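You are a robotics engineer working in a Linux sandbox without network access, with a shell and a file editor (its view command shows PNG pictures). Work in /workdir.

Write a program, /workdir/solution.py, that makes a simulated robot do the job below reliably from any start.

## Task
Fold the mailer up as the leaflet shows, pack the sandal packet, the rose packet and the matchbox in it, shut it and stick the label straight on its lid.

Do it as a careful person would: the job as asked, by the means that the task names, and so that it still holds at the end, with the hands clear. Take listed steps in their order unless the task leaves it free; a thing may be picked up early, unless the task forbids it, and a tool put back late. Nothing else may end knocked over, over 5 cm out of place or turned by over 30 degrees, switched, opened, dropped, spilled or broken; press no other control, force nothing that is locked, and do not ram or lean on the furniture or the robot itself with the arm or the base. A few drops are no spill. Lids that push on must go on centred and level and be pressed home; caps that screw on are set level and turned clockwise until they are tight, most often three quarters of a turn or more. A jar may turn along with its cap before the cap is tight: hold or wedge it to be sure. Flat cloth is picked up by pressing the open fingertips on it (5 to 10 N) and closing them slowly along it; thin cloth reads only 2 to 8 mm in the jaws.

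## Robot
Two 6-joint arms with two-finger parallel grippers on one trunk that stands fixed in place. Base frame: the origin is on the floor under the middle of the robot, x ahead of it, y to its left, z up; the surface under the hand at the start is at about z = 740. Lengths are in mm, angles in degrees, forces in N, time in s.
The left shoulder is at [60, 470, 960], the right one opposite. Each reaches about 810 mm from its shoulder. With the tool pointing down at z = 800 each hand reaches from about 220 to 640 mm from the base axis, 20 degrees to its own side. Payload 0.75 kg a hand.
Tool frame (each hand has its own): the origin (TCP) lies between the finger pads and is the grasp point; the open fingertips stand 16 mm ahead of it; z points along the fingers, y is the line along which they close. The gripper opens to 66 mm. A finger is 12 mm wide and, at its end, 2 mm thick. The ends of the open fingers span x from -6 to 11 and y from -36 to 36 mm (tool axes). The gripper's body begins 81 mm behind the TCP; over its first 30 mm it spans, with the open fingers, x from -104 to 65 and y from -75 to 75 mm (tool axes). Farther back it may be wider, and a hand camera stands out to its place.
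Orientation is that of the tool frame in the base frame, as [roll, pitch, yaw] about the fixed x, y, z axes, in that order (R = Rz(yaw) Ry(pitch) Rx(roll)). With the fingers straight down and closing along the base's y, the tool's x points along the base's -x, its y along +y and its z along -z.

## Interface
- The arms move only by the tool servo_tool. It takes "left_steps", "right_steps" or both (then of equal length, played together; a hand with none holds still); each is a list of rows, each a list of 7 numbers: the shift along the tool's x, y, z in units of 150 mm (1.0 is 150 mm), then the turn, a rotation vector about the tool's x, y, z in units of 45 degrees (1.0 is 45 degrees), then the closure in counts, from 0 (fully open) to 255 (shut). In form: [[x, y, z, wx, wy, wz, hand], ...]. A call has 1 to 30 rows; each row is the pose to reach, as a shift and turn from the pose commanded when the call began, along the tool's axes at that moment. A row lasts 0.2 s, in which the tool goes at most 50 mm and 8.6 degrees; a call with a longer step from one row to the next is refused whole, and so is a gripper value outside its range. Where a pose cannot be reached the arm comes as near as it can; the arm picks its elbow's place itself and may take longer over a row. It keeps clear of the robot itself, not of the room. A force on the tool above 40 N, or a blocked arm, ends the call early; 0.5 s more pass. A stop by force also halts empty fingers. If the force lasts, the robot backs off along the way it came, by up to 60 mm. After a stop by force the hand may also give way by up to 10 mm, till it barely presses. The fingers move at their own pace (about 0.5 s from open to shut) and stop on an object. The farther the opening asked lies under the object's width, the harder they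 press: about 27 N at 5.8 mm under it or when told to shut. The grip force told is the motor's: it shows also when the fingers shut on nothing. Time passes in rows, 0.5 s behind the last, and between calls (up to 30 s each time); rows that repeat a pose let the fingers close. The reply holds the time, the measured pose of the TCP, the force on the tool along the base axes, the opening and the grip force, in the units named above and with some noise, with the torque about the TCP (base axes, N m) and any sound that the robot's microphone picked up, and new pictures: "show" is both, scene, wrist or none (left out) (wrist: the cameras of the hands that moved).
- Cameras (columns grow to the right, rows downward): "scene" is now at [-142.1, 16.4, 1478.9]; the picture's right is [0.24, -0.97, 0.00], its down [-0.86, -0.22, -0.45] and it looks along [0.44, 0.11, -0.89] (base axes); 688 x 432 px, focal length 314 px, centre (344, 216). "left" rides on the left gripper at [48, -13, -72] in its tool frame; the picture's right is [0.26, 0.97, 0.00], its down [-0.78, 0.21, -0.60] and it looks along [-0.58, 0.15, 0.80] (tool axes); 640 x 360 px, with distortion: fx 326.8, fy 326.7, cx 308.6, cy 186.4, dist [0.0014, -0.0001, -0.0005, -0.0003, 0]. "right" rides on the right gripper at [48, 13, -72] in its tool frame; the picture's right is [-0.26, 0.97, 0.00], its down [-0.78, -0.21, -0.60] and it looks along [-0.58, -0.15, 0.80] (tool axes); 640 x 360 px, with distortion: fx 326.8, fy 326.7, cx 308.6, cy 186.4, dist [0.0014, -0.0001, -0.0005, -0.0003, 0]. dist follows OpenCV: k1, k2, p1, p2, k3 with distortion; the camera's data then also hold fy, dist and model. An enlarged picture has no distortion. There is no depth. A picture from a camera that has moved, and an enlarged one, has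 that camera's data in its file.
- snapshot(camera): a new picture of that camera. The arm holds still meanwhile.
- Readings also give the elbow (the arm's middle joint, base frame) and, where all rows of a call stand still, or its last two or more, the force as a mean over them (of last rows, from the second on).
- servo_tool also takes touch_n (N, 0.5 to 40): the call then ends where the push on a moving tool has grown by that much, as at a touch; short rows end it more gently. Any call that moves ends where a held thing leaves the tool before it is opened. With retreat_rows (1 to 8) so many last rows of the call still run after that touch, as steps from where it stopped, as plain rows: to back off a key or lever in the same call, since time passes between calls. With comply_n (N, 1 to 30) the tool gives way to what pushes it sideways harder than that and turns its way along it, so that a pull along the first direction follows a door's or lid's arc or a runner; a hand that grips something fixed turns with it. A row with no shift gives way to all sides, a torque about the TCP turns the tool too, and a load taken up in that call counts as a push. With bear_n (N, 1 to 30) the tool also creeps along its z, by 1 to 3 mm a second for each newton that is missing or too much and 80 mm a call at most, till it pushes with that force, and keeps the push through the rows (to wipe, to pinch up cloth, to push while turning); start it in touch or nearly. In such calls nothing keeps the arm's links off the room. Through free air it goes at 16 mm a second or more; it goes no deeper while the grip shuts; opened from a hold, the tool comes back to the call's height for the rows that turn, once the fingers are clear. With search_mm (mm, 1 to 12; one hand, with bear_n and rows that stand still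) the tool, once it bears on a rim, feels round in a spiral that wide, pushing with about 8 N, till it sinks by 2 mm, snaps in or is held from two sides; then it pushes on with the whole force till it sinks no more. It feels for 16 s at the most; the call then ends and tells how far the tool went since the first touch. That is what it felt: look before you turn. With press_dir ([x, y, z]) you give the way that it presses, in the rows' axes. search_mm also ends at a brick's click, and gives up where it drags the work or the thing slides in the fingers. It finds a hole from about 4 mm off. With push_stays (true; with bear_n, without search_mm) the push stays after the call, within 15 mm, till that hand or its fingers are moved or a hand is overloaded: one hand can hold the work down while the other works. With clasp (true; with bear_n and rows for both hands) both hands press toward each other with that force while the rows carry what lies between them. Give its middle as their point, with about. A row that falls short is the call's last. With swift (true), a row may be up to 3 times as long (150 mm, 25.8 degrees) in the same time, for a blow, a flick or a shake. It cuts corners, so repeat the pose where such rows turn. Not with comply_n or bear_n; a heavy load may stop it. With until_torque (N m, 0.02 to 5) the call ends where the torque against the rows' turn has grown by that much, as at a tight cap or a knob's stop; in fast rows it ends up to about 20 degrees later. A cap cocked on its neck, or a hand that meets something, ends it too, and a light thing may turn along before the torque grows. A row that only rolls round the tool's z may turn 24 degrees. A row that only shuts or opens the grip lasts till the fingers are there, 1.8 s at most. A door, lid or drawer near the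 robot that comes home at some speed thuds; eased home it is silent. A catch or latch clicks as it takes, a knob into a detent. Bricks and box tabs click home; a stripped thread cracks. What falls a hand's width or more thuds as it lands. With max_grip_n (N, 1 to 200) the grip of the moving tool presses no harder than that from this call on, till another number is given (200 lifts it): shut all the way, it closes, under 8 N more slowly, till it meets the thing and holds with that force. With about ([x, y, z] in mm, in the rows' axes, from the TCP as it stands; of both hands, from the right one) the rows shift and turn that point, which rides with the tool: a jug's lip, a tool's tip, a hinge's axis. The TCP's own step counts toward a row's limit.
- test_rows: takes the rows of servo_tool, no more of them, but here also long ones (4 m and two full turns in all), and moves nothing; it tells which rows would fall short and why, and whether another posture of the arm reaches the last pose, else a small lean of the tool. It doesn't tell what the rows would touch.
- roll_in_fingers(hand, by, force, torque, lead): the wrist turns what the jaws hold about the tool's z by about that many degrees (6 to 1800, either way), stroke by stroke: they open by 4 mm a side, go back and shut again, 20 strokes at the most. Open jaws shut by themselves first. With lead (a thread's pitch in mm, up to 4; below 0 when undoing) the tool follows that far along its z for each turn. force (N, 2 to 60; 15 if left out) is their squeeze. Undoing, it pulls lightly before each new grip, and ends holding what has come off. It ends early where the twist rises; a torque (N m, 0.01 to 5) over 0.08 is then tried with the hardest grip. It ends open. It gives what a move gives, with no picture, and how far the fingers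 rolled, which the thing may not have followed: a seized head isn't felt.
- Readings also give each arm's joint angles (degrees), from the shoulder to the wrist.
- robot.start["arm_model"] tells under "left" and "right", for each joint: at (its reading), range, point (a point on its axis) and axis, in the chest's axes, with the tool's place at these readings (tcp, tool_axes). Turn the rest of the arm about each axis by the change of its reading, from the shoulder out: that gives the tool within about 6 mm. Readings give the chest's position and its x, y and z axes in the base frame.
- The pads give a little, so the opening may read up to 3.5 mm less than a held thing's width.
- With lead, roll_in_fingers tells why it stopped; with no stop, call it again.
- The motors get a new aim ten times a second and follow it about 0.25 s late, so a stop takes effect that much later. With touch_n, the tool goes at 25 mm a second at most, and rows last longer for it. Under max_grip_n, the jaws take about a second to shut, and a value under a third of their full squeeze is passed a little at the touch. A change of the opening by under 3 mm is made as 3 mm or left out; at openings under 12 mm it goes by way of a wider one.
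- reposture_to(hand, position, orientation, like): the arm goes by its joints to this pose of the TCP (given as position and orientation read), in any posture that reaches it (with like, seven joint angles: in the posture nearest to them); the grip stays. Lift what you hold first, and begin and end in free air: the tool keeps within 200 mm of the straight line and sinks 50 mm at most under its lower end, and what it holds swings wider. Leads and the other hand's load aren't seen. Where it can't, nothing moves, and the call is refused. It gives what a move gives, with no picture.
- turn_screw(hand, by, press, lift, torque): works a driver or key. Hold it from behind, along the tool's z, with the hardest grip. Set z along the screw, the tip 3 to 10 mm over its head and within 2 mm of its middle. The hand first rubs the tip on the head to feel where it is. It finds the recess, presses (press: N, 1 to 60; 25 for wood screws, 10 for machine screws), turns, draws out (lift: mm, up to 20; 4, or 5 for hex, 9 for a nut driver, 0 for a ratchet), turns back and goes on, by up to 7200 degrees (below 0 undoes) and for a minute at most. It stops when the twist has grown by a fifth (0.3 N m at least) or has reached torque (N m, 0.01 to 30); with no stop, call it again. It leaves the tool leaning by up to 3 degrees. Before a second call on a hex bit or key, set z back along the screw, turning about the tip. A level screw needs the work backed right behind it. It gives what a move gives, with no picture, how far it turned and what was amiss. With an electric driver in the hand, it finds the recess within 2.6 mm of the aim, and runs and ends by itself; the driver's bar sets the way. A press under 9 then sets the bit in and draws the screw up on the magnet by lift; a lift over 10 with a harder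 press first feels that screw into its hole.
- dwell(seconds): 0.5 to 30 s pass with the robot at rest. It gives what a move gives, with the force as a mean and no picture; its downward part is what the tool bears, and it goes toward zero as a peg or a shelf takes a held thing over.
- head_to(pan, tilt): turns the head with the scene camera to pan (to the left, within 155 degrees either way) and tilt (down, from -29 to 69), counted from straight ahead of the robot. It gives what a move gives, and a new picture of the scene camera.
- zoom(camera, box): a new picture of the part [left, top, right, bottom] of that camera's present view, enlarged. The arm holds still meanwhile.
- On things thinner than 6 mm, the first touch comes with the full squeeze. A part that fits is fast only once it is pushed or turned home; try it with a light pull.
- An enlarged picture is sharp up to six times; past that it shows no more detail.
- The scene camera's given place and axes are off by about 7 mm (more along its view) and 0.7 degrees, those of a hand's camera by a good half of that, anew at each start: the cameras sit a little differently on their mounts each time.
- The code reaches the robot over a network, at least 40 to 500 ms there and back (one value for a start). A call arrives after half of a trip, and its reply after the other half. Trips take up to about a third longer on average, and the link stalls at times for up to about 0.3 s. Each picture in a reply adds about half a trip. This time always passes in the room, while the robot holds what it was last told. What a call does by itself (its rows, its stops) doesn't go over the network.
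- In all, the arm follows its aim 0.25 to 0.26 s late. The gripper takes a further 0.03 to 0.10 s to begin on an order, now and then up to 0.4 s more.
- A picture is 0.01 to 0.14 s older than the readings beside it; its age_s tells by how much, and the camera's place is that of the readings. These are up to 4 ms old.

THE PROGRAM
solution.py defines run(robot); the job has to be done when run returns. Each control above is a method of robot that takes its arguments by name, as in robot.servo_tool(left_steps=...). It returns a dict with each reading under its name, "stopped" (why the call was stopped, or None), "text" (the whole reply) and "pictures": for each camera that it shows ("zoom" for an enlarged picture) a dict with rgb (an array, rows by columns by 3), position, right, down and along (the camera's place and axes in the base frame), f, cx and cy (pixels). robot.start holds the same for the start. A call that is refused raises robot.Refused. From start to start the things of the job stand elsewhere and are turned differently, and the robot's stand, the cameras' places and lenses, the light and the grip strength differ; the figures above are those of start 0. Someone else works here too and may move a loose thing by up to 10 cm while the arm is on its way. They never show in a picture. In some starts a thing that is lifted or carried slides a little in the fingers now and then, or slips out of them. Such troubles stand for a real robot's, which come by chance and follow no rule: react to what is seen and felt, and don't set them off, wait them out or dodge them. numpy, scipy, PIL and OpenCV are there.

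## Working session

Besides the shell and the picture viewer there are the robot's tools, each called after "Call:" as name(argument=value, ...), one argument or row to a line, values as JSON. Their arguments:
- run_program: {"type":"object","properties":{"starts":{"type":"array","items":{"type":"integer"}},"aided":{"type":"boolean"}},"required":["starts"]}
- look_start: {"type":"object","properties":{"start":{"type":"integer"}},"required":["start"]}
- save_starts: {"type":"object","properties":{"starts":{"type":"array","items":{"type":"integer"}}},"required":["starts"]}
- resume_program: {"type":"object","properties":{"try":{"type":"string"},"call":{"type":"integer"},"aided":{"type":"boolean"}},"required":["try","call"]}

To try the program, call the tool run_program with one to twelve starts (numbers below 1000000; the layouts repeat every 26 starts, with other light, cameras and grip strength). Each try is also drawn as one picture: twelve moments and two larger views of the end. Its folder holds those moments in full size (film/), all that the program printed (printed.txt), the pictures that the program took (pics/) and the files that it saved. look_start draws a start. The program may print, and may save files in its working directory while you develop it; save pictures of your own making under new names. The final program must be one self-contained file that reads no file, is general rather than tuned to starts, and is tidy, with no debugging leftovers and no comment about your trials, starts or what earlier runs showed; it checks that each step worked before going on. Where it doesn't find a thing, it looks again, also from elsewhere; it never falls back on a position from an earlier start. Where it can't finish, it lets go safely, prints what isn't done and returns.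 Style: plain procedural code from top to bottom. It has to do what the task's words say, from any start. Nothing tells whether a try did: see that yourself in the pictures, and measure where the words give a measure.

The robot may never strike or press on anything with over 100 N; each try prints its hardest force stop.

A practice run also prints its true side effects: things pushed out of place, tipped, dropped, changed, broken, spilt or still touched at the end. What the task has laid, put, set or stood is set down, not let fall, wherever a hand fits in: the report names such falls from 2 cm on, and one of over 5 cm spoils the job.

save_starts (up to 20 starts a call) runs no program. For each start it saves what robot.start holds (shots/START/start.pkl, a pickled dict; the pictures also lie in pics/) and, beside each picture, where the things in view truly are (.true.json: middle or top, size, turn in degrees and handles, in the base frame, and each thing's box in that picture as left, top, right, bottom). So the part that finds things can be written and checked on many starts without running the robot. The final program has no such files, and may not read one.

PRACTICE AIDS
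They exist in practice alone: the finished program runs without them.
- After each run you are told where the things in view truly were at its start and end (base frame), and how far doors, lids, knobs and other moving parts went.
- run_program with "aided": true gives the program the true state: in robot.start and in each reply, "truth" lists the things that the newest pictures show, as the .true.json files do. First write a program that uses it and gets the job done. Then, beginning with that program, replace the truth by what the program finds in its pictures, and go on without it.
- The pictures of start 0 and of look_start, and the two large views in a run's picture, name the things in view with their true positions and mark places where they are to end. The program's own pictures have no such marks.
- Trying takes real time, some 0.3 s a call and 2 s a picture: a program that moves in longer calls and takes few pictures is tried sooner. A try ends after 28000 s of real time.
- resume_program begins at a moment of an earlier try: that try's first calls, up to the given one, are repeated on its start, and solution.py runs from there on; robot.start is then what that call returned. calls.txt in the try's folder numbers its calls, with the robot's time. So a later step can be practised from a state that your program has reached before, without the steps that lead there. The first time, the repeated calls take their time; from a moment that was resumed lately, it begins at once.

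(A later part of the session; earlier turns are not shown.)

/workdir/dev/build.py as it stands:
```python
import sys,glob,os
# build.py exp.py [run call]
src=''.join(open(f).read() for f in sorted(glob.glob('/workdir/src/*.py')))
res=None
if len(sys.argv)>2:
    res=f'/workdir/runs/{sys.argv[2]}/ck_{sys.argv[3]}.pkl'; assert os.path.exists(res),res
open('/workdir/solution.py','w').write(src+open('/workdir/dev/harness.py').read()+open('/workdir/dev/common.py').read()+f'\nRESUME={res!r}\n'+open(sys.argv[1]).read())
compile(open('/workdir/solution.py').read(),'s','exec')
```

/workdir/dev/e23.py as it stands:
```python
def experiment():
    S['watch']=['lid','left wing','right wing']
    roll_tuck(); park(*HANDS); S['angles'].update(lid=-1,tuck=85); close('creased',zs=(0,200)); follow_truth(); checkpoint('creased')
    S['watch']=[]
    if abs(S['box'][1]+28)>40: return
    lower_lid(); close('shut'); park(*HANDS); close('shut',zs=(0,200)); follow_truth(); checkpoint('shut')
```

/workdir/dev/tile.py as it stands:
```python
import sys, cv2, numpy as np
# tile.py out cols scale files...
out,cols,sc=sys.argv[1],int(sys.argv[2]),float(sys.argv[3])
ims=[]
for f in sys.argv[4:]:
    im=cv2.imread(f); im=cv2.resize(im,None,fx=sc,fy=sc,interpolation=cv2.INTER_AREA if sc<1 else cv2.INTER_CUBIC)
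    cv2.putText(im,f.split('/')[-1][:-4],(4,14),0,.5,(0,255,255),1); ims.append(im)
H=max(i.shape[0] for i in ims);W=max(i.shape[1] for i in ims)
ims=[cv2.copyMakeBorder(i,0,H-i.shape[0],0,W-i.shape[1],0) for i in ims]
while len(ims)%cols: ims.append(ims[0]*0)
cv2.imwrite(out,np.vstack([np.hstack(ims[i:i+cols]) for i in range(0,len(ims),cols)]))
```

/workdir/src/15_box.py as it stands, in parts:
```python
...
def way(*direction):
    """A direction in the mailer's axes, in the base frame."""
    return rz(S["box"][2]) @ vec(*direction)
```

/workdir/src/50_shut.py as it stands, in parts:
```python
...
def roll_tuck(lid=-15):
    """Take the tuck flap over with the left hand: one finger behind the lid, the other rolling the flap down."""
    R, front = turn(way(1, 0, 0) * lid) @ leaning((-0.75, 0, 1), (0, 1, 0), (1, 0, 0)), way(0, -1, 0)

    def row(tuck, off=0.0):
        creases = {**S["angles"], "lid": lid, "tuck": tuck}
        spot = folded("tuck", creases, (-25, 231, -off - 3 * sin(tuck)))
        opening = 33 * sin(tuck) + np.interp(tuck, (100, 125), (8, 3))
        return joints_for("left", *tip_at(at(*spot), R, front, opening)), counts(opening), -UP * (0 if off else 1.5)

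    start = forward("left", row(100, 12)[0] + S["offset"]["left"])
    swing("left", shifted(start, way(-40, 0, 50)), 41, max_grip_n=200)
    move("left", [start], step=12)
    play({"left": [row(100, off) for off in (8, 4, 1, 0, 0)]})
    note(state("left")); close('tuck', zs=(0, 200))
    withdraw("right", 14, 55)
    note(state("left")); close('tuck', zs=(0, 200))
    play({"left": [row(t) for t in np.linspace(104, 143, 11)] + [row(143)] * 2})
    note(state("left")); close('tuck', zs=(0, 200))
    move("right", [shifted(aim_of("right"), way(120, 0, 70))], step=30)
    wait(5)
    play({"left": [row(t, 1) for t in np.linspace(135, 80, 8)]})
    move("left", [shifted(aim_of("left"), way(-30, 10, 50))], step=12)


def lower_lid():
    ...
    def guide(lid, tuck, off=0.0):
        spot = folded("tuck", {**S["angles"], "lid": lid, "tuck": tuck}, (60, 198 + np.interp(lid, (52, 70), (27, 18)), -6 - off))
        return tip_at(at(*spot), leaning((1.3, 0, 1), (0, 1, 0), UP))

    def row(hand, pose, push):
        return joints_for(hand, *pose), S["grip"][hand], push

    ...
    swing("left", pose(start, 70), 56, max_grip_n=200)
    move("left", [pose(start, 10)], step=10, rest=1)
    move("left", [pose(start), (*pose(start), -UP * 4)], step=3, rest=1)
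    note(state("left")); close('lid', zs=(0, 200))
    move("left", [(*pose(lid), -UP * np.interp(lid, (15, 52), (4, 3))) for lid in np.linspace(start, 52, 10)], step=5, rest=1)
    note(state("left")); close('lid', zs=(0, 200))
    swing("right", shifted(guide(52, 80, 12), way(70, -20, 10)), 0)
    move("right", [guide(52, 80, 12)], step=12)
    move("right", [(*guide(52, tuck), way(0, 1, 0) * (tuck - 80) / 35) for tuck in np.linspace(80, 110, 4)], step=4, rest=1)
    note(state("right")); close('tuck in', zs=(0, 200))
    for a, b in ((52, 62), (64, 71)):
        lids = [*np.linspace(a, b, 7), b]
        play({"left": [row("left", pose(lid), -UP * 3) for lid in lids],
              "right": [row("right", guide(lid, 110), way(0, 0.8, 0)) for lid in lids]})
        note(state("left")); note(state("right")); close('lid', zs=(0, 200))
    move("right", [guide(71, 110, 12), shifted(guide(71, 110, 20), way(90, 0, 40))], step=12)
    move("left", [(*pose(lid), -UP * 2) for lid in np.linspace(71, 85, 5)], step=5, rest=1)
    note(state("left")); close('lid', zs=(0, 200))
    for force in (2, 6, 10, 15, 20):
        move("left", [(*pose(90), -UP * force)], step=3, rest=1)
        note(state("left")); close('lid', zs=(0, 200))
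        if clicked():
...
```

```bash
cd /workdir && cat src/30_fold.py src/40_pack.py
```

```text
# ---------------------------------------------------------------- folding

def press(hand, x, y, R, opening, force):
    """Set the fingertips on the flat card and press it to the table."""
    pose = tip_at(at(x, y, CARD + corner_drop(R) + abs(R[2, 1]) * (opening / 2 + 1)), R)
    swing(hand, shifted(pose, UP * 85), opening, max_grip_n=200)
    move(hand, [shifted(pose, UP * 10)], rest=2)
    move(hand, [pose, (*pose, -UP * force)], step=4, rest=1)
    return pose


def press_floor(hand, x, y, towards, opening, force):
    return press(hand, x, y, leaning(towards, np.cross(towards, UP), UP - vec(*towards) * (1, 1, 0)), opening, force)


def let_go(hand):
    pose = aim_of(hand)
    play({hand: rows_through(hand, [pose, shifted(pose, UP * 8)], 4) })
    move(hand, [shifted(pose, UP * 85)])


def drag(hand, goal):
    """Slide the mailer over the table to a pose."""
    out = rz(-S["box"][2]) @ unit((shoulder(hand) - (at(0, 0, 0) + place(goal, (0, 0, 0))) / 2) * (1, 1, 0))
    p, R = press_floor(hand, 0, 0, out * 0.3 + UP, 64, 5)
    start, change = S["box"], vec(*(goal - S["box"])[:2], wrap(goal[2] - S["box"][2]))

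    def pose(change):
        return place(start + change, (0, 0, 0)) + rz(change[2]) @ (p - at(0, 0, 0)), rz(change[2]) @ R, -UP * 5

    move(hand, [pose(change * t) for t in np.linspace(0.2, 1, 5)], step=8, rest=2)
    (aimed, axes), (got, turned) = aim_of(hand), pose_of(hand)
    move(hand, [pose(change + vec(*(aimed - got)[:2], turn_of(axes @ turned.T)[2]))], step=4, rest=2)
    got, turned = pose_of(hand)
    move(hand, [(vec(*got[:2], p[2]), turned), (vec(*got[:2], p[2] + 8), turned)], step=4)
    move(hand, [(got + UP * 85, turned)])
    S["box"] = start + change


def pry(hand, edge, out, length, mount, top, start=0.0, gap=5.0, force=7, hold=0):
    """Bend a flap up with one hand: one fingertip presses the card down just inside the crease, the other pinches
    the flap's edge towards it, and the hand tilts about the first. Tells whether the edge came along."""
    out = vec(*out)
    pivot = at(*edge, CARD) - way(*out) * (length + 3.5)
    upright, axis, down = leaning(UP, out, mount), np.cross(way(*out), UP), -UP * 13
    width = length * cos(start) + 3.5

    def pose(tilt, opening, height=0.0):
        return tip_at(pivot + UP * height, turn(axis * tilt) @ upright, -way(*out), opening)

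    wide = width + gap
    swing(hand, pose(0, wide, 70), wide, max_grip_n=200)
    move(hand, [pose(-1.5, wide, 10)], rest=2)
    move(hand, [pose(-1.5, wide), (*pose(-1.5, wide), down)], step=4, rest=1)
    move(hand, [(*pose(-1.5, width), down)], opening=width - 8, rest=6, max_grip_n=force)
    pinched = opening_of(hand)
    move(hand, [(*pose(tilt, pinched), down) for tilt in np.linspace(3, top, 5)], step=4)
    held = S["reply"][hand + "_grasp_force"] > 2
    note("pry", width, pinched, opening_of(hand), S["reply"][hand + "_grasp_force"], angles())
    if held and hold:
        wait(hold)
    move(hand, [pose(top, pinched, 1)], step=8, opening=pinched + 1, max_grip_n=200)
    move(hand, [pose(top, pinched + 5, 3)], opening=pinched + 5, rest=1)
    move(hand, [pose(top * 0.6, pinched + 5, 6), pose(0, pinched + 5, 16), pose(0, pinched + 5, 70)], step=12)
    return held


def front_wall_grasp(floor, wall, lean=31):
    """The left hand's pose for holding the front wall, with the floor rolled up about the back crease by an angle
    and the wall pointing at another angle, counted from the lid's way upward."""
    crease = vec(-35, 51 - 102 * cos(floor), 102 * sin(floor) + CARD / 2)
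    along = vec(0, cos(wall), sin(wall))
    R = leaning(along - vec(tan(lean), 0, 0), (0, sin(wall), -cos(wall)), (-1, 0, 0))
    return tip_at(at(*(crease + along * 24)), R)


def raise_front_wall():
    """With the floor held down, lift the front wall's edge on a finger pad till it stands, and take hold of it."""
    R, inward = leaning((-0.6, -0.05, 1), (0, 1, 0), (-1, 0, 0)), way(0, 1, 0)

    def pose(angle, back=0):
        return tip_at(at(-33, -51.75 - 48 * cos(angle) - back, max(48 * sin(angle) - 12, 1 + corner_drop(R))), R, -inward, 66)

    start = S["angles"]["front"]
    swing("left", shifted(pose(start, 7), UP * 70), 66, max_grip_n=200)
    move("left", [shifted(pose(start, 7), UP * 10), pose(start, 7)], step=10, rest=1)
    move("left", [pose(start)] + [(*pose(a), inward * 2.5) for a in np.linspace(start, 85, 13)], step=5, rest=1)
    p, R = front_wall_grasp(0, 95)
    play({"left": [(joints_for("left", p + inward * o / 2, R), counts(o), np.zeros(3))
                   for o in (66, 60, 50, 40, 30, 20, 10, 0, 0, 0)]})


def crease_back_wall():
    """With the lid held flat, roll the floor over it by the front wall, and back again."""
    def pose(floor, push):
        return (*front_wall_grasp(floor, 95 - floor / 4, 31 + floor / 14),
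                way(0, cos(floor), -sin(floor)) * push + way(0, sin(floor), cos(floor)) * push * min(1, floor / 80))

    press("right", 62, 178, leaning((0.6, 0.05, 1), (1, 0, 0), (0, 1, 0)), 0, 14)
    for b0, b1 in ((0, 45), (45, 90), (90, 123)):
        move("left", [pose(b, 2) for b in np.linspace(b0, b1, 7)[1:]], step=10, rest=1)
        note(state("left")); close(b1, zs=(0, 200))
    wait(8)
    move("left", [pose(b, 0) for b in np.linspace(115, 72, 5)], step=10, rest=1)
    let_go("right")
    park("right")
    close('holder gone', zs=(0, 200))
    move("left", [pose(b, 0) for b in np.linspace(65, 0, 8)], step=10, rest=1)


def crease_front_wall():
    """With the floor held down, push the front wall well past upright with the nearer finger."""
    R, inward = leaning((-0.6, 0, 1), (0, 1, 0), (-1, 0, 0)), way(0, 1, 0)

    def pose(angle, push=0):
        return (*tip_at(at(-35, -52 - 34 * cos(angle), 34 * sin(angle)), R, -inward, 40), way(0, sin(angle), cos(angle)) * push)

    move("left", [aim_of("left")], opening=40, rest=2)
    move("left", [pose(a, (a - 80) / 14) for a in np.linspace(85, 130, 6)], step=6, rest=1)
    note(state("left"), angles())
    wait(8)
    move("left", [pose(a) for a in np.linspace(115, 55, 4)] + [shifted(pose(55), way(-30, 0, 70))], step=10)


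def fold_ear(hand, wall):
    """Sweep an ear in with a fingertip, far past square, so that it springs back to about square."""
    s = -SIDE[hand]
    end, opening, lean, last = (1, 50, 0, 40) if wall == "back" else (-1, 0, 0.12, 36)
    R = leaning((0.5 * s, lean, 1), (0, 1, 0), (-s, 0, 0))

    def pose(x, y, z=17):
        return tip_at(at(s * x, end * y, z), R, way(0, end, 0), opening)

    arc = [(121, 56), (114, 41), (103, 31), (89, 28), (77, 29), (68, last - 6), (63, last)]
    swing(hand, pose(180, 78, 70), opening, max_grip_n=200)
    move(hand, [pose(155, 78), pose(123, 78)], step=12)
    move(hand, [pose(*p) for p in arc], step=8, rest=2)
    note(state(hand)); close('ear')
    wait(8)
    move(hand, [pose(*p) for p in arc[-2:1:-1]] + [pose(130, 28, 30), pose(160, 28, 85)], step=12)


def raise_side(hand):
    """Lift the side's pried end on a finger pad and push its outer wall up against the ears."""
    s = -SIDE[hand]
    R, inward = leaning((0.45 * s, -0.2, 1), (1, 0, 0), (0, 1, 0)), way(-s, 0, 0)

    def pose(x, z):
        return tip_at(at(s * x, -24, z + corner_drop(R)), R, -inward, 66)

    swing(hand, pose(198, 70), 66, max_grip_n=200)
    move(hand, [pose(198, 10), pose(196, 1.5)], step=10, rest=1)
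    for path in ([(186, 1), (180, 4), (172, 14)], [(160, 30), (145, 44)], [(128, 50), (108, 46)], [(95, 40), (84, 38)]):
        move(hand, [(*pose(x, z), inward * 1.5) for x, z in path], step=6, rest=1)
        note(state(hand)); close('side', xs=(0, 190), ys=(-70, 70))
    wait(5)
    move(hand, [pose(110, 40), pose(135, 45), pose(145, 100)], step=12)


def other(hand):
    return HANDS[hand == "left"]


def pinch_front_wall(hand):
    """Take the front wall by its faces and stand it up."""
    s = -SIDE[hand]

    R = leaning((0.15 * s, -cos(87), 1), (0, 1, 0), (s, 0, 0))

    def pose(angle, z=20):
        return tip_at(at(25 * s, -51 - 30 * cos(angle), z), R)

    start = S["angles"]["front"]
    swing(hand, pose(start, 95), 34, max_grip_n=200)
    move(hand, [pose(start, 60), pose(start)], step=10, rest=1)
    move(hand, [pose(88)], opening=0, rest=5, max_grip_n=15)
    move(hand, [(*pose(88), -UP * 6)], step=4, rest=1)


def stand_walls(hand):
    """With the front wall held upright, draw the back wall up by one fingertip on its ear's top edge, till the
    other fingertip comes down on the front ear. The two then hold both walls."""
    s = -SIDE[hand]

    def contact(wall, angle):
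        end, t = (1, 0.15) if wall == "back" else (-1, 0.5)
        return folded(f"{hand} {wall} ear", {**S["angles"], wall: angle}, (s * (105.5 + 24.8 * t), end * (96 - 14 * t), CARD / 2))

    a, b = contact("front", 87), contact("back", 87)
    span, middle = (b - a) * (0, 1, 1), (a[0] + b[0]) / 2
    R = leaning(np.cross((1, 0, 0), unit(span)) + (0.3 * s, 0, 0), span, (-s, 0, 0))
    opening = np.linalg.norm(span) - 3

    def pose(back, push, lift=0.0):
        b = vec(middle, *contact("back", back)[1:])
        strut = unit(vec(middle, 51, 0) - b)
        return (*tip_at(at(*(b - span / 2)) + UP * lift, R), way(*strut) * push - way(0, 1, 0) * min(push, (back - start) / 30))

    start = S["angles"]["back"]
    swing(hand, shifted(pose(start, 0), way(s * 30, -15, 50)), opening, max_grip_n=200)
    move(hand, [pose(start, 0, 10)], step=10, rest=2)
    move(hand, [pose(start, 0), pose(start, 5)], step=3, rest=1, show='both')
    note(state(hand), angles())
    for angles_ in (np.linspace(start, 75, 5), np.linspace(75, 86, 5)):
        move(hand, [pose(b, 5) for b in angles_[1:]], step=3, rest=1, show='both')
        note(state(hand), angles())
    move(hand, [(*pose(87, 0)[:2], -UP * 8)], step=3, rest=2, show='both')
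    note(state(hand), angles())
    S["angles"].update(front=87, back=87)


def roll_side(hand):
    """Roll the side's inner wall over the ears with one finger while the other backs the outer wall; then pinch
    both lightly and slide down them, which draws the tab into its slot."""
    s = -SIDE[hand]
    R, inward = leaning((0, -0.22, 1), (1, 0, 0), (0, -1, 0)), way(-s, 0, 0)

    def row(outer, fold):
        creases = {hand + " outer": outer, hand + " top": fold / 2, hand + " inner": fold / 2}
        tip, under = folded(hand + " inner", creases, [(s * 174, -3, 0), (s * 174, -3, 1)])
        opening = np.clip(88.5 - s * tip[0], 0, 44) if fold > 90 else 44
        return joints_for(hand, *tip_at(at(*tip), R, inward, opening)), counts(opening), way(*(under - tip)) * 1.5

    start = forward(hand, row(20, 20)[0] + S["offset"][hand])
    swing(hand, shifted(start, UP * 60), 44, max_grip_n=200)
    move(hand, [start], step=12)
    play({hand: [row(o, 20) for o in np.linspace(20, 72, 12)] + [row(o, f) for o, f in np.linspace((74, 25), (86, 60), 7)]}, show='both')
    note(state(hand), angles())
    play({hand: [row(86 + max(0, f - 120) / 15, f) for f in np.r_[np.linspace(65, 180, 27), 180, 180]]}, show='both')
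    note(state(hand), angles())
    pinch = tip_at(at(s * 83.3, -3, 16), R)
    move(hand, [pinch], opening=0, rest=8, max_grip_n=3, show='both')
    note(state(hand), angles())
    move(hand, [shifted(pinch, -UP * 9)], step=1, rest=2, show='both')
    note(state(hand), angles())
    return clicked()


def clicked():
    return "click" in S["reply"].get("heard", "")


def side_grasp(hand, height):
    return tip_at(at(-SIDE[hand] * 83.3, -3, height), leaning((0, -0.22, 1), (1, 0, 0), (0, -1, 0)))


def click_side(hand):
    """Press the side's top strip down till its tab clicks home."""
    pose = side_grasp(hand, 50)
    move(hand, [aim_of(hand)], opening=30, rest=3, max_grip_n=200)
    move(hand, [shifted(pose, UP * 12)], step=10)
    move(hand, [shifted(pose, UP * 10)], opening=0, rest=3)
    move(hand, [pose], step=4)
    for force in range(4, 23, 3):
        move(hand, [(*pose, -UP * force)], step=4, rest=1, show='both')
        note(force, state(hand), angles())
        if clicked():
            return True
    return False


def leave_ears(hand):
    pose = aim_of(hand)
    move(hand, [pose, shifted(pose, UP * 8)], step=3, rest=1)
    move(hand, [shifted(pose, way(-SIDE[hand] * 50, -30, 70))])


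# ---------------------------------------------------------------- the goods

GOODS = {"sandal packet": (38, 70, 22), "rose packet": (38, 70, 22), "matchbox": (37, 56, 17)}
BERTHS = {"sandal packet": -36, "rose packet": 36, "matchbox": 0}
GENTLE = 9


def good_grasp(pose, hold, height=0.0):
    """TCP pose that holds a good across its width. hold is (half turns, lean along it, lean across it)."""
    flip, lean, sideways = hold
    R = rz(pose[2] + 180 * flip) @ ry(sideways) @ rx(lean) @ tool_axes(-UP, vec(1, 0, 0))
    return tip_at(place(pose, (0, 0, height + 7.5 + 10 * abs(sin(sideways)))), R)


def pick(name, pose, hold):
    width = GOODS[name][0]
    swing("right", good_grasp(pose, hold, 75), width + 18, max_grip_n=200)
    move("right", [good_grasp(pose, hold, 25), good_grasp(pose, hold)], step=10, rest=2)
    move("right", [good_grasp(pose, hold)], opening=0, rest=6, max_grip_n=GENTLE)
    note(name, state("right"), S["reply"]["right_grasp_force"])
    move("right", [good_grasp(pose, hold, 10), good_grasp(pose, hold, 64)], step=12)
    return holds(name)


def holds(name):
    return abs(opening_of("right") - GOODS[name][0]) < 6


def berth(x):
    return vec(*at(x, 4, 0)[:2], S["box"][2])


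def pack(name, pose):
    hold = next((flip, lean, 0) for lean in (15, 20, 25) for flip in (0, 1)
                if all(reachable("right", *good_grasp(pose, (flip, lean, 0), z)) for z in (0, 75)))
    inside, goal = (0, *hold[1:]), berth(BERTHS[name])
    beside = good_grasp(vec(*at(230, -10, 0)[:2], S["box"][2]), inside, 70)
    move("right", [good_grasp(berth(130), inside, 70)], step=30) if aim_of("right")[0][1] > -200 else None
    swing("right", beside)
    pick(name, pose, hold)
    swing("right", beside)
    move("right", [good_grasp(berth(130), inside, 64), good_grasp(goal, inside, 64)], step=25, rest=1)
    move("right", [good_grasp(goal, inside, 12)], step=10)
    move("right", [good_grasp(goal, inside, CARD), (*good_grasp(goal, inside, CARD), -UP)], step=4, rest=2)
    note(name, state("right"))
    inward = way(-np.sign(BERTHS[name]) * 1.5, 0, 0)
    move("right", [shifted(good_grasp(goal, inside, CARD), inward)], opening=GOODS[name][0] + 5, rest=2, max_grip_n=200)
    move("right", [shifted(good_grasp(goal, inside, z), inward) for z in (20, 64)], step=12)


def spread_packets():
    """Part the two packets with the backs of the fingers, to make room between them."""
    hold = (0, 15, 0)
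    move("right", [good_grasp(berth(0), hold, 64)], opening=10, rest=1)
    move("right", [good_grasp(berth(0), hold, CARD)], step=10, rest=1)
    play({"right": [(S["aim"]["right"], counts(o), np.zeros(3)) for o in (20, 26, 32, 38, 42, 42, 42, 34, 34)]})
    move("right", [good_grasp(berth(0), hold, 64)], step=12)
```

```bash
cd /workdir && cat src/20_see.py dev/dry.py dev/last.sh; tail -42 runs/058_start13/notes.txt | sed 's/ oR=.*lid=/ lid=/;s/e[LR][FB]=[0-9]* //g;s/ [oti][LR]=[0-9]*//g' | cut -c1-150
```

```text
# ---------------------------------------------------------------- the flat blank

HALF_OUTLINE = [(11.2, -99), (83.3, -99), (83.3, -97.5), (105.5, -96), (130.3, -82), (130.3, -57), (127, -53.3),
                (133.8, -52), (133.8, -49.4), (184.9, -46.3), (184.9, -9.5), (187.8, -9), (187.8, 9), (184.9, 9.5),
                (184.9, 46.3), (133.8, 49.4), (133.8, 52), (127, 53.3), (130.3, 57), (130.3, 82), (105.5, 96),
                (83.3, 97.5), (80.3, 98.9), (90.7, 102.9), (100.8, 112.3), (109.5, 125.6), (117.5, 143), (117.5, 180.5),
                (78, 194), (78, 198), (73, 198), (73, 223), (71.6, 232.4), (65.3, 239.3), (55, 241.3)]
OUTLINE = np.array(HALF_OUTLINE + [(-x, y) for x, y in HALF_OUTLINE[::-1]] + [(-9, -92), (-4, -88.5), (4, -88.5), (9, -92)])


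def edge_samples(polygon, step=4.0, shortest=9.0):
    """Points along an anticlockwise polygon, and the outward normals there."""
    points, normals = [], []
    for a, b in zip(polygon, np.roll(polygon, -1, 0)):
        length = np.linalg.norm(b - a)
        if length >= shortest:
            d = (b - a) / length
            for t in np.linspace(3, length - 3, max(2, int(length / step))):
                points.append([*(a + d * t), 0])
                normals.append([d[1], -d[0], 0])
    return np.array(points), np.array(normals)


def warmth(rgb):
    """Red less blue, and that as a share of the brightness: high on card, below zero on the table."""
    im = cv2.GaussianBlur(rgb.astype(np.float32), (0, 0), 0.7)
    red = im[..., 0] - im[..., 2]
    return red, red / (im.sum(2) + 20)


def sample(image, uv):
    return map_coordinates(image, [uv[..., 1], uv[..., 0]], order=1, cval=np.nan)


def from_above(cam, x_range, y_range, pitch, height):
    """The picture laid on a level plane: rows run along the base's y, columns along its x."""
    x, y = np.meshgrid(np.arange(*x_range, pitch), np.arange(*y_range, pitch))
    uv = project(cam, np.stack([x, y, x * 0 + height], -1)).astype(np.float32)
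    return cv2.remap(cam["rgb"], uv[..., 0], uv[..., 1], cv2.INTER_LINEAR)


def search_blank(cam):
    """Rough pose of the flat blank, and how well the picture bears it out (0 to 1)."""
    pitch, x0, y0, size = 4.0, 60, -460, 66
    share = warmth(from_above(cam, (x0, 800), (y0, 560), pitch, TABLE + CARD))[1]
    votes = ((share > 0.09) & (share < 0.36)).astype(np.float32) - (share < -0.02)
    best = (-1, None)
    for yaw in range(-180, 180, 3):
        shape = np.zeros((2 * size + 1, 2 * size + 1), np.uint8)
        corners = OUTLINE @ rz(yaw)[:2, :2].T / pitch + size
        cv2.fillPoly(shape, [np.round(corners * 16).astype(np.int32)], 1, shift=4)
        band = cv2.dilate(shape, np.ones((9, 9), np.uint8)) - shape
        kernel = (shape / shape.sum() - band / band.sum()).astype(np.float32) / 2
        _, score, _, (u, v) = cv2.minMaxLoc(cv2.filter2D(votes, -1, kernel, borderType=cv2.BORDER_CONSTANT))
        if score > best[0]:
            best = (score, vec(x0 + u * pitch, y0 + v * pitch, yaw))
    return best[1], best[0]


def picture_normals(cam, points, along, outward):
    """Pixels of points on edges, and the edges' outward normals in the picture."""
    uv = project(cam, points)
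    t = project(cam, points + along * 0.1) - uv
    n = np.column_stack([t[:, 1], -t[:, 0]]) / np.linalg.norm(t, axis=1)[:, None]
    return uv, n * np.sign(((project(cam, points + outward * 0.1) - uv) * n).sum(1))[:, None]


def strongest(steps, offsets):
    """For each row of edge strengths, the offset of its peak and the peak's height."""
    top = steps.max(1, keepdims=True)
    near = abs(np.arange(steps.shape[1])[None] - steps.argmax(1)[:, None]) < 5
    weight = np.clip(steps - 0.6 * top, 0, None) * near
    return (weight * offsets).sum(1) / (weight.sum(1) + 1e-9), top[:, 0]


def card_edges(images, uv, normals, reach):
    """Where card gives way to table along each normal, within reach pixels."""
    offsets = np.arange(-reach - 3, reach + 3.01, 0.5)
    line = uv[:, None] + offsets[None, :, None] * normals[:, None]
    red, share = sample(images[0], line), sample(images[1], line)
    crossing = (share[:, :-12] > 0.06) & (share[:, 12:] < -0.02)
    shift, strength = strongest(np.nan_to_num(np.where(crossing, red[:, 4:-8] - red[:, 8:-4], 0)), offsets[6:-6])
    return uv + shift[:, None] * normals, strength > 5


def fit_to_blank(cam, pose, reaches=(30, 16, 8, 4, 3)):
    """The camera, moved till the flat blank at pose fits its picture; None if it does not fit."""
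    images = warmth(cam["rgb"])
    local, outward = edge_samples(OUTLINE)
    outward = outward @ rz(pose[2]).T
    for reach in reaches:
        points = place(pose, local)
        points[:, 2] += np.where(((cam["p"] - points) * outward).sum(1) > 0, 0.4, CARD)
        uv, normals = picture_normals(cam, points, np.cross(outward, UP), outward)
        found, ok = card_edges(images, uv, normals, reach)
        if ok.sum() < 60:
            return None

        def misfit(x):
            return np.r_[((project(nudged(cam, x), points[ok]) - found[ok]) * normals[ok]).sum(1), x * 0.02]

        fit = least_squares(misfit, np.zeros(6), loss="cauchy", f_scale=max(0.5, reach / 6))
        cam = nudged(cam, fit.x)
    return dict(cam, support=int(ok.sum())) if np.median(abs(fit.fun)) < 0.45 and ok.sum() > 80 else None


def zoom_on(points, margin=12):
    """An enlarged scene picture that holds all the points, with the scene camera's corrected pose."""
    wide = S["scene"]
    height, width = wide["rgb"].shape[:2]
    uv = project(wide, np.asarray(points))
    low, high = uv.min(0) - margin, uv.max(0) + margin
    half = np.minimum(max((high[0] - low[0]) / width, (high[1] - low[1]) / height, 1 / 6), 1) * vec(width, height) / 2
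    middle = np.clip((low + high) / 2, half, vec(width, height) - half)
    box = [int(round(x)) for x in (*(middle - half), *(middle + half))]
    return dict(camera_of(S["robot"].zoom(camera="scene", box=box)["pictures"]["zoom"]), p=wide["p"], R=wide["R"])


def blank_pose_seen(cam, pose):
    """The flat blank's pose near a rough one, with the camera's pose taken as right; None if it does not fit."""
    fitted = fit_to_blank(cam, pose)
    if fitted is None:
        return None
    corners = place(pose, np.c_[OUTLINE, np.full(len(OUTLINE), CARD)])
    uv = project(fitted, corners)
    fit = least_squares(lambda x: (project(cam, place(x, np.c_[OUTLINE, np.full(len(OUTLINE), CARD)])) - uv).ravel(), pose)
    return fit.x


# ---------------------------------------------------------------- calibration

def finger_edges(opening):
    """Points on the fingers' outlines as a hand camera sees them (tool axes), with directions along and outward."""
    near, far = vec(7.6, opening / 2, 16), vec(-2.3, opening / 2, 16)
    back = near + vec(0, 2.3, 0)
    lines = [(near, far, vec(0, -0.5, 1), np.linspace(0.2, 0.8, 6)),
             (far, far + vec(-0.353, 0.096, -1) * 35, vec(-1, -1, 0), np.linspace(0.1, 1, 10)),
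             (back, back + vec(0.198, 0.443, -1) * 35, vec(1, 1, 0), np.linspace(0.1, 1, 10))]
    rows = [np.array([a + (b - a) * t, unit(b - a), out]) * vec(1, side, 1)
            for side in (1, -1) for a, b, out, ts in lines for t in ts]
    return np.array(rows).transpose(1, 0, 2)


def find_fingers(mounted, pictures, opening):
    """The fingers' outline in the pictures of a hand camera whose pose is given in the tool's axes."""
    points, along, outward = finger_edges(opening)
    bright = cv2.GaussianBlur(np.mean([rgb.max(2) for rgb in pictures], 0).astype(np.float32), (0, 0), 0.7)
    level = np.log(bright + 25)

    def contrast(shift):
        uv, n = picture_normals(nudged(mounted, np.r_[shift, 0, 0, 0]), points, along, outward)
        return np.nanmean(np.clip(sample(level, uv + 4 * n) - sample(level, uv - 4 * n), -0.4, 0.4))

    grid = np.arange(-12, 12.1, 2)
    shift = max((vec(x, y, z) for x in grid for y in grid for z in (-9, -6, -3, 0, 3, 6, 9)), key=contrast)
    for reach in (10, 6, 3):
        uv, n = picture_normals(nudged(mounted, np.r_[shift, 0, 0, 0]), points, along, outward)
        offsets = np.arange(-reach - 1, reach + 1.01, 0.5)
        line = np.nan_to_num(sample(bright, uv[:, None] + offsets[None, :, None] * n[:, None]))
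        found = uv + strongest(line[:, 2:] - line[:, :-2], offsets[1:-1])[0][:, None] * n
        shift = least_squares(lambda x: ((project(nudged(mounted, np.r_[x, 0, 0, 0]), points) - found) * n).sum(1),
                              shift, loss="cauchy", f_scale=reach / 6).x
    return points, found, n


def viewing_poses(hand, target):
    """Poses from which a hand's camera sees the target, with the wrist bent and rolled in many ways."""
    side = SIDE[hand]
    out = unit((target - shoulder(hand)) * vec(1, 1, 0))
    across = np.cross(UP, out) * side
    poses = []
    for lean, sideways, roll in ((5, 0, -40), (25, 20, -110), (15, -28, 30), (35, -10, 100), (45, 10, 150), (0, 15, 60)):
        along = unit(-UP + out * np.tan(np.radians(lean)) + across * np.tan(np.radians(sideways)))
        R = tool_axes(along, across * side) @ rz(-roll * side)
        look = R @ vec(-0.58, 0.15 * side, 0.80)
        p = target - unit(look - UP * 0.35) * 290 - R @ vec(48, -13 * side, -72)
        p = np.clip(p, vec(270, -200, 890), vec(500, 250, 1000))
        for _ in range(30):
            if reachable(hand, p, R) and joints_for(hand, p, R)[2] > 40:
                poses.append((p, R))
                break
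            p = p - out * 10
    return poses


def survey(hand, blank):
    """Look at the flat blank from several poses; each view tells where the hand's camera truly was."""
    views, pictures = [], []
    for p, R in viewing_poses(hand, place(blank, (0, 50, 0))):
        if play({hand: rows_swing(hand, p, R, OPEN, rest=3)}, show="wrist"):
            continue
        reply = S["reply"]
        told = camera_of(reply["pictures"][hand])
        tcp, axes = read_pose(reply, hand)
        mounted = dict(told, p=axes.T @ (told["p"] - tcp), R=axes.T @ told["R"])
        pictures.append(told["rgb"])
        for twist in (0, -4, 4):
            fitted = fit_to_blank(nudged(told, np.r_[0, 0, 0, axes[:, 2] * twist]), blank)
            if fitted is not None:
                views.append((read_joints(reply, hand), fitted))
                break
    play({hand: rows_swing(hand, *parked(hand))})
    if len(views) < 4:
        return None
    return dict(views=views, mounted=mounted, fingers=find_fingers(mounted, pictures, reply[hand + "_opening"]))


def solve_calibration(surveys, blank):
    """Joint offsets and camera mounts of both arms, and the blank's true pose, that explain all the views."""
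    spread = np.r_[np.tile([1.5, 0.4, 0.4, 3, 2, 5, 4, 4, 4, 0.4, 0.4, 0.4], 2), 15, 15, 2]

    def misfit(x):
        errors = [x / spread * 0.6]
        shift = rz(x[26])
        for k, hand in enumerate(HANDS):
            own = x[12 * k:12 * k + 12]
            mounted = nudged(surveys[hand]["mounted"], own[6:])
            for q, seen in surveys[hand]["views"]:
                p, R = forward(hand, q + own[:6])
                axes = shift @ seen["R"] @ mounted["R"].T
                centre = shift @ (seen["p"] - place(blank, (0, 0, 0))) + place(blank, (0, 0, 0)) + vec(x[24], x[25], 0)
                errors.append(np.r_[centre - axes @ mounted["p"] - p, turn_of(axes @ R.T) * 4])
            points, found, normals = surveys[hand]["fingers"]
            errors.append(((project(mounted, points) - found) * normals).sum(1))
        return np.concatenate(errors)

    fit = least_squares(misfit, np.zeros(27))
    fit = least_squares(misfit, fit.x, loss="soft_l1", f_scale=0.7)
    for k, hand in enumerate(HANDS):
        S["offset"][hand] = fit.x[12 * k:12 * k + 6]
        S["mount"][hand] = nudged(surveys[hand]["mounted"], fit.x[12 * k + 6:12 * k + 12])
    return blank + fit.x[24:], float(np.sqrt(np.mean(fit.fun**2)))


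def find_blank():
    """Find the flat blank in the scene picture."""
    for _ in range(3):
        cam = zoom_on([(x, y, TABLE) for x in (200, 680) for y in (-300, 400)], margin=0)
        rough, score = search_blank(cam)
        if score > 0.45:
            cam = zoom_on(place(rough, np.c_[OUTLINE, OUTLINE[:, 0] * 0]))
            pose = blank_pose_seen(cam, rough)
            if pose is not None:
                return pose, cam
    raise Failed("the flat mailer was not found")


def calibrate():
    """Use the flat blank as a target to learn where the fingers and the cameras truly are."""
    play({hand: rows_swing(hand, *parked(hand), OPEN) for hand in HANDS})
    S["scene"] = camera_of(S["robot"].head_to(pan=2, tilt=50)["pictures"]["scene"])
    S["mount"] = {}
    blank, cam = find_blank()
    for _ in range(4):
        surveys = {hand: survey(hand, blank) for hand in HANDS}
        before, (blank, cam) = blank, find_blank()
        if None in surveys.values() or np.abs(wrap(blank - before)).max() > 1.0:
            continue
        true_blank, error = solve_calibration(surveys, blank)
        fitted = fit_to_blank(cam, true_blank, (60, 30, 16, 8, 4, 3))
        note("calibrated", [len(s["views"]) for s in surveys.values()], error, true_blank, S["offset"])
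        if error < 1.2 and fitted is not None:
            S["scene"].update(p=fitted["p"], R=fitted["R"])
            S["box"] = true_blank
            return
    raise Failed("the arms could not be calibrated on the blank")
# dry.py : run the built solution.py against a perfect fake robot; report joint limits and clearances
import sys,pickle,builtins
src=open('/workdir/solution.py').read(); exec(src)
S.update(pickle.load(open(RESUME,'rb')))
if len(sys.argv)>1: S['box']=vec(*map(float,sys.argv[1:4])); S.pop('bias',None)
def spheres(hand,q,grip):
    p,R=forward(hand,q+S['offset'][hand]); o=66*(1-grip/255); L=[]
    for s in (1,-1):
        for t in (0.25,.5,.75,1): L.append(('finger',(1,s*(o/2+8*t),16-70*t),2+14*t))
        for y in (20,55):
            for z in (-85,-110): L.append(('bar',(0,s*y,z),22))
    L+=[('d405',(-82,0,-100),28),('cam',(50,-13*SIDE[hand],-78),14)]+[('body',(0,0,z),33) for z in (-130,-170,-200)]
    return [(n,p+R@vec(*c),r) for n,c,r in L]
def boxdist(c,lo,hi): return np.linalg.norm(np.maximum(0,np.maximum(vec(*lo)-c,c-vec(*hi))))
seen=set()
def warn(key,*a):
    import inspect
    st=[f'{f.function}:{f.lineno-src.count(chr(10),0,src.index("RESUME=")) if f.lineno>src.count(chr(10),0,src.index("RESUME=")) else f.lineno}' for f in inspect.stack()[2:] if f.function not in('<module>','move','swing')]
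    k=(key,tuple(st))
    if k not in seen: seen.add(k); print('<'.join(st),key,*a)
def play(rows,show='none',**o):
    rows=paced({h:led(h,p) for h,p in rows.items()}); n=max(len(r) for r in rows.values()); worst={}
    def bad(key,v,*a):
        if key not in worst or v<worst[key][0]: worst[key]=(round(float(v),1),*a)
    for k in range(n):
        for h,path in rows.items():
            r=path[min(k,len(path)-1)]; q=r['command']
            a,b=forward(h,S['command'][h]),forward(h,q)
            if np.linalg.norm(a[0]-b[0])>49 or np.linalg.norm(turn_of(a[1].T@b[1]))>8.5: bad(h+' step',0,k)
            for name,v in r.items(): S[name][h]=v
            m=np.minimum(q-JOINT_LOW,JOINT_HIGH-q); m[2]=q[2]-20; m[4]=q[4]-6
            if m.min()<3: bad(h+' joint%d'%m.argmin(),m.min(),q.round(0))
        sp={h:spheres(h,S['aim'][h],S['grip'][h]) for h in HANDS}
        for n1,c1,r1 in sp['left']:
            for n2,c2,r2 in sp['right']:
                d=np.linalg.norm(c1-c2)-r1-r2
                if d<12: bad('hands',d,n1,n2)
        for h in rows:
            for n1,c,r in sp[h]:
                if n1!='finger' and c[2]-r<TABLE+10: bad(h+' table',c[2]-r-TABLE,n1)
                for nm,lo,hi in (('plate',(-200,-600,0),(190,600,830)),('pots',(255,-600,0),(405,-238,785)),('feeder',(340,170,0),(640,440,820)),('feeder2',(270,230,0),(640,440,820))):
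                    d=boxdist(c,lo,hi)-r
                    if d<3: bad(h+' '+nm,d,n1)
                if S.get('watch') and n1!='finger':
                    loc=mf(c)
                    for nm in S['watch']:
                        P=folded(nm,S['angles'],[(x,y,.75) for x,y in PANELS[nm][3]]); nrm=unit(np.cross(P[1]-P[0],P[-1]-P[0])); u=unit(P[1]-P[0]); v=np.cross(nrm,u)
                        e=-cv2.pointPolygonTest(np.c_[(P-P[0])@u,(P-P[0])@v].astype(np.float32),(float((loc-P[0])@u),float((loc-P[0])@v)),True)
                        d=np.hypot(max(e,0),(loc-P[0])@nrm)-r
                        if d<3: bad(h+' '+nm,d,n1)
    for k,v in worst.items(): warn(k,*v)
    fake()
def fake():
    r={'stopped':None}
    for h in HANDS:
        p,R=forward(h,S['aim'][h]); r.update({h+'_position':p,h+'_orientation':Rotation.from_matrix(R).as_euler('xyz',degrees=True),h+'_opening':66*(1-S['grip'][h]/255),h+'_grasp_force':9,h+'_wrist_force':[0,0,0]})
    S['reply']=r
for f in 'note close checkpoint follow_truth wait calibrate shot'.split(): globals()[f]=lambda *a,**k:None
def angles(r=None): return ''
def ang(n): return np.nan
S.setdefault('angles',{}); DRY=True
fake(); experiment(); print('dry run done')
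#!/bin/bash
# last.sh [cols scale n kind] : print notes of the last run, tile its pictures into view/a.png
cd /workdir; R=$(ls -d runs/* | tail -1); cut -c1-220 $R/notes.txt | sed -E "${F:-}"
Z=$(ls $R/pics/*_${4:-zoom}.png 2>/dev/null | tail -${3:-12}); [ -n "$Z" ] && python3 dev/tile.py view/a.png ${1:-3} ${2:-0.7} $Z
[331] l tip [-24.5  63.4 144.3] lag [-0.4  0.6  1.4] F [-4.4 -5.7  4.5] o41.1
[332] tuck [355, -28, 750] y-94 t10 F=90 B=90 lid=0 tuck=100 wL=87 wR=90
[335] l tip [-24.3  62.  142.1] lag [-0.7  1.9  3.6] F [-5.  -6.6  3.8] o41.1
[336] tuck [355, -28, 749] y-94 t9 F=90 B=90 lid=0 tuck=105 wL=87 wR=90
[337] l tip [-23.7  57.5 123.6] lag [-1.3  2.7 -0.5] F [-2.5 -2.3  4.9] o22.7
[338] tuck [355, -28, 747] y-94 t7 F=90 B=90 lid=-2 tuck=143 wL=87 wR=90
[344] creased [355, -28, 741] y-94 t0 wR=90
[344] == checkpoint creased [355, -28, 741] y-94 t0 wR=90
[347] l tip [  0.4  74.6 144.6] lag [-0.3  1.8 -0.6] F [4.  1.  9.4] o55.8
[348] lid [355, -28, 741] y-94 t0 B=90 lid=-1 tuck=86 wL=87 wR=90
[349] l tip [ -0.4  -6.1 103.2] lag [0.4 1.3 3.3] F [0.9 0.8 3.5] o55.8
[350] lid [356, -28, 741] y-95 t0 F=90 B=92 lid=52 tuck=85 wL=87 wR=90
[353] r tip [ 60.7 -41.8  88. ] lag [-0.7  0.1 -1.8] F [ 4.5 -5.8  4.7] o0.0
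[354] tuck in [358, -27, 741] y-94 t0 F=90 B=92 lid=54 tuck=101 wL=87 wR=90
[355] l tip [ -3.2 -12.2  90.3] lag [ 3.  -2.3  1.8] F [2.8 1.3 4.5] o55.7
[355] r tip [ 61.6 -45.7  74.6] lag [-1.6 -0.2 -0.1] F [-1.2  1.7  3. ] o0.0
[356] lid [360, -26, 741] y-94 t0 F=90 B=92 lid=62 tuck=98 wL=88 wR=90
[357] l tip [ -1.8 -25.1  76. ] lag [1.7 0.6 4.4] F [ 6.1  1.5 -4.6] o55.7
[357] r tip [ 62.  -48.1  63.5] lag [-1.9 -0.7 -0.5] F [-1.   1.5  3.2] o0.0
[358] lid [360, -26, 741] y-93 t0 F=90 lid=74 tuck=88 wL=88 wR=90
[360] l tip [ -1.4 -27.1  59.5] lag [ 1.4 -0.9 -0.1] F [-9.8 -4.2  3.6] o55.8
[361] lid [360, -26, 741] y-93 t0 F=90 B=92 lid=84 tuck=72 wL=88 wR=90
[362] l tip [ -0.5 -26.9  55.5] lag [ 0.5 -1.3 -3.7] F [-11.6  -5.3   7.1] o55.7
[363] lid [361, -26, 741] y-93 t0 F=92 B=92 lid=86 tuck=65 wL=89 wR=90
[364] l tip [ -0.7 -27.2  54.9] lag [ 0.7 -1.  -3.1] F [7.3 3.  9.3] o55.7
[365] lid [361, -26, 741] y-93 t0 F=92 B=92 lid=87 tuck=57 wL=89 wR=90
[366] l tip [ -0.6 -27.   54.1] lag [ 0.7 -1.2 -2.3] F [10.5  3.3 16.3] o55.7
[367] lid [361, -26, 741] y-93 t0 F=92 B=92 lid=87 tuck=51 wL=89 wR=90
[368] l tip [ -0.7 -27.2  53.8] lag [ 0.7 -1.  -2. ] F [-1.  -1.1 19. ] o55.7
[369] lid [360, -26, 741] y-93 t0 F=92 B=92 lid=87 tuck=44 wL=89 wR=90
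[370] l tip [ -0.7 -27.4  53.7] lag [ 0.7 -0.8 -1.9] F [-3.5 -0.2 25.5] o55.5
[371] lid [360, -26, 741] y-93 t0 F=92 B=92 lid=88 tuck=38 wL=89 wR=90
[375] shut [360, -26, 741] y-93 t0 F=91 lid=54 tuck=57 wL=87 wR=90
[377] shut [360, -26, 741] y-93 t0 wR=90
[377] == checkpoint shut [360, -26, 741] y-93 t0 wR=90
```

```bash
cd /workdir
python3 - <<'E'
s=open('/workdir/src/50_shut.py').read()
s=s.replace('np.linspace(104, 143, 11)] + [row(143)] * 2','np.linspace(104, 157, 13)] + [row(157)] * 2')
s=s.replace('np.linspace(135, 80, 8)','np.linspace(145, 85, 8)')
s=s.replace('(27, 18)), -6 - off))','(27, 18)), -4 - off))')
s=s.replace('for tuck in np.linspace(80, 110, 4)]','for tuck in np.linspace(80, 112, 4)]').replace('guide(lid, 110), way(0, 0.8, 0)','guide(lid, 112), way(0, 0.8, 0)')
open('/workdir/src/50_shut.py','w').write(s)
E
sed -i 's/tuck=85/tuck=94/' dev/e23.py; python3 dev/build.py dev/e23.py 057_start13 328 && python3 dev/dry.py; ls runs | tail -3
```

```text
dry run done
056_start13
057_start13
058_start13
```

Call:
resume_program(
  try="057_start13",
  call=328,
  aided=true,
)

```text
start 13: the program ran to its end; ended at 936 s after 51 calls; force stops 0; side effects: none; picture: runs/059_start13/film.png
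truly, at the start (base frame, mm): mailer middle [345.0, -61.0, 741.0], turned -97.0 degrees; sandal packet middle [479.0, -261.0, 751.0], turned 126.0 degrees; mailer inside top [349.0, -62.0, 742.0], turned -97.0 degrees; rose packet middle [578.0, -277.0, 751.0], turned -85.0 degrees; matchbox middle [311.0, -288.0, 748.0], turned -100.0 degrees; label middle [575.0, 231.0, 815.0], turned -82.0 degrees; mailer right inner wall middle [326.0, -222.0, 741.0], turned to 0.0 degrees (shut 90.0, open 0.0); mailer right wall top middle [329.0, -197.0, 741.0], turned to -0.0 degrees (shut 90.0, open 0.0); mailer right outer wall middle [332.0, -170.0, 741.0], turned to -0.0 degrees (shut 90.0, open 0.0); mailer right back ear middle [405.0, -174.0, 741.0], turned to 0.0 degrees (shut 90.0, open 0.0); green pot middle [330.0, -360.0, 762.0], turned -90.0 degrees; mailer right front ear middle [260.0, -157.0, 741.0], turned to -0.0 degrees (shut 90.0, open 0.0); mailer right lid wing middle [483.0, -173.0, 741.0], turned to 0.0 degrees (shut 90.0, open 0.0); mailer back wall middle [419.0, -70.0, 741.0], turned to -0.0 degrees (shut 90.0, open 0.0); mailer front wall middle [271.0, -52.0, 741.0], turned to 0.0 degrees (shut 90.0, open 0.0); mailer left front ear middle [284.0, 52.0, 741.0], turned to -0.0 degrees (shut 90.0, open 0.0)
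truly, at the end (base frame, mm): mailer middle [376.0, -24.0, 741.0], turned -101.0 degrees; sandal packet middle [398.0, 27.0, 753.0], turned -108.0 degrees; rose packet middle [378.0, -76.0, 753.0], turned -90.0 degrees; label middle [575.0, 231.0, 815.0], turned -82.0 degrees; purple pot middle [330.0, -436.0, 762.0], turned -90.0 degrees; green pot middle [330.0, -360.0, 762.0], turned -90.0 degrees; red pot middle [330.0, -512.0, 762.0], turned -90.0 degrees; yellow pot middle [330.0, -588.0, 762.0], turned -90.0 degrees; short divider middle [515.0, -431.0, 761.0], turned 0.0 degrees; short divider middle [515.0, -395.0, 761.0], turned 0.0 degrees; long divider middle [515.0, -359.0, 761.0], turned 0.0 degrees; gift box middle [515.0, -590.0, 777.0], turned -90.0 degrees; mailer right lid wing middle [359.0, -99.0, 804.0], turned to 90.2 degrees (shut 90.0, open 0.0); mailer right wall top middle [361.0, -106.0, 789.0], turned to 87.2 degrees (shut 90.0, open 0.0); mailer right outer wall middle [360.0, -108.0, 765.0], turned to 89.4 degrees (shut 90.0, open 0.0); brass burner middle [395.0, -710.0, 768.0], turned -90.0 degrees
truly, parts that move: mailer right inner wall turns from 90 (shut) to 0 (open) degrees: 0 at the start, 0 to 91.9 on the way, 91.9 at the end; mailer right wall top turns from 90 (shut) to 0 (open) degrees: -0 at the start, -0 to 87.2 on the way, 87.2 at the end; mailer right outer wall turns from 90 (shut) to 0 (open) degrees: -0 at the start, -0 to 89.4 on the way, 89.4 at the end; mailer right back ear turns from 90 (shut) to 0 (open) degrees: 0 at the start, 0 to 0 on the way, 0 at the end; mailer right front ear turns from 90 (shut) to 0 (open) degrees: -0 at the start, -0 to -0 on the way, -0 at the end; mailer right lid wing turns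 from 90 (shut) to 0 (open) degrees: 0 at the start, 0 to 90.2 on the way, 90.2 at the end; mailer back wall turns from 90 (shut) to 0 (open) degrees: -0 at the start, -0 to 91.7 on the way, 91.3 at the end; mailer front wall turns from 90 (shut) to 0 (open) degrees: 0 at the start, 0 to 91.7 on the way, 90.8 at the end
```

```bash
cd /workdir && F='s/ oR=.*lid=/ lid=/;s/e[LR][FB]=[0-9]* //g;s/ [oti][LR]=[0-9]*//g' dev/last.sh 4 0.55 16 | cut -c1-130
```

```text
[331] l tip [-24.5  63.4 144.3] lag [-0.4  0.6  1.4] F [-4.4 -5.7  4.5] o41.1
[332] tuck [355, -28, 750] y-94 t10 F=90 B=90 lid=0 tuck=100 wL=87 wR=90
[335] l tip [-24.3  62.  142.1] lag [-0.7  1.9  3.6] F [-5.  -6.6  3.8] o41.1
[336] tuck [355, -28, 749] y-94 t9 F=90 B=90 lid=0 tuck=105 wL=87 wR=90
[337] l tip [-23.3  62.1 118.7] lag [-1.5  0.6 -1.1] F [-6.9 -8.5  3.6] o16.0
[338] tuck [356, -28, 747] y-95 t7 F=90 B=90 lid=-3 tuck=156 wL=87 wR=90
[344] creased [372, -25, 741] y-102 t0 wR=90
[344] == checkpoint creased [372, -25, 741] y-102 t0 wR=90
[347] l tip [  1.1  75.3 144.7] lag [-1.1  1.1 -0.8] F [-3.5 -2.8 10.1] o56.3
[348] lid [372, -25, 741] y-102 t0 B=90 lid=-2 tuck=93 wL=87 wR=90
[349] l tip [  0.1  -7.9 104.3] lag [0.  3.  2.3] F [0.9 0.4 4.4] o56.3
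[350] lid [372, -24, 741] y-102 t0 F=90 B=92 lid=52 tuck=93 wL=87 wR=90
[354] r tip [ 61.  -40.4  86.6] lag [-1.   1.6 -1.4] F [ 6.9 -6.   4.3] o0.0
[355] tuck in [374, -24, 741] y-102 t0 F=90 B=92 lid=54 tuck=109 wL=87 wR=90
[356] l tip [ -3.4 -13.6  89.7] lag [ 3.5 -0.8  2.5] F [2.3 1.2 4.1] o56.3
[356] r tip [ 62.1 -44.8  72.8] lag [-2.1  1.5  1.1] F [-1.5  1.4  3.2] o0.0
[357] lid [376, -23, 741] y-101 t0 F=90 B=92 lid=63 tuck=99 wL=88 wR=90
[358] l tip [ -6.1 -12.2  86.5] lag [  6.2 -12.   -5.9] F [-4.3  2.4  5.2] o56.3
[358] r tip [ 61.5 -47.6  64.6] lag [-1.5  1.3 -1.7] F [-0.2 -0.6  5.3] o0.0
[359] lid [376, -23, 741] y-100 t0 F=88 B=92 lid=64 tuck=97 wL=88 wR=90
[361] l tip [ -0.6 -28.3  59.2] lag [0.6 0.3 0.2] F [-10.7  -6.5   4.5] o56.3
[362] lid [376, -23, 741] y-100 t0 F=91 B=92 lid=84 tuck=74 wL=88 wR=90
[363] l tip [ -0.1 -28.1  55.6] lag [ 0.  -0.1 -3.8] F [-11.1  -7.9   7.3] o56.3
[364] lid [376, -24, 741] y-100 t0 F=92 B=92 lid=86 tuck=66 wL=88 wR=90
[365] l tip [ -0.1 -28.1  54.4] lag [ 0.1 -0.2 -2.6] F [ 6.5  3.3 10.4] o56.3
[366] lid [376, -24, 741] y-100 t0 F=92 B=92 lid=87 tuck=56 wL=89 wR=90
[367] l tip [ -0.1 -28.1  54.1] lag [ 0.1 -0.1 -2.3] F [ 9.2  4.9 15.9] o56.3
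[368] lid [376, -24, 741] y-100 t0 F=92 B=92 lid=87 tuck=51 wL=89 wR=90
[369] l tip [ -0.5 -28.3  53.6] lag [ 0.5  0.1 -1.8] F [ 4.7  2.4 18.8] o56.2
[370] lid [376, -24, 741] y-100 t0 F=92 B=92 lid=87 tuck=45 wL=89 wR=90
[371] l tip [ -0.5 -28.4  53.4] lag [ 0.6  0.2 -1.6] F [ 2.5  1.9 23.7] o56.2
[372] lid [376, -23, 741] y-100 t0 F=92 B=92 lid=88 tuck=40 wL=89 wR=90
[376] shut [376, -24, 741] y-101 t0 F=91 B=91 lid=54 tuck=59 wL=87 wR=90
[379] shut [376, -24, 741] y-101 t0 wL=87 wR=90
[379] == checkpoint shut [376, -24, 741] y-101 t0 wL=87 wR=90
```

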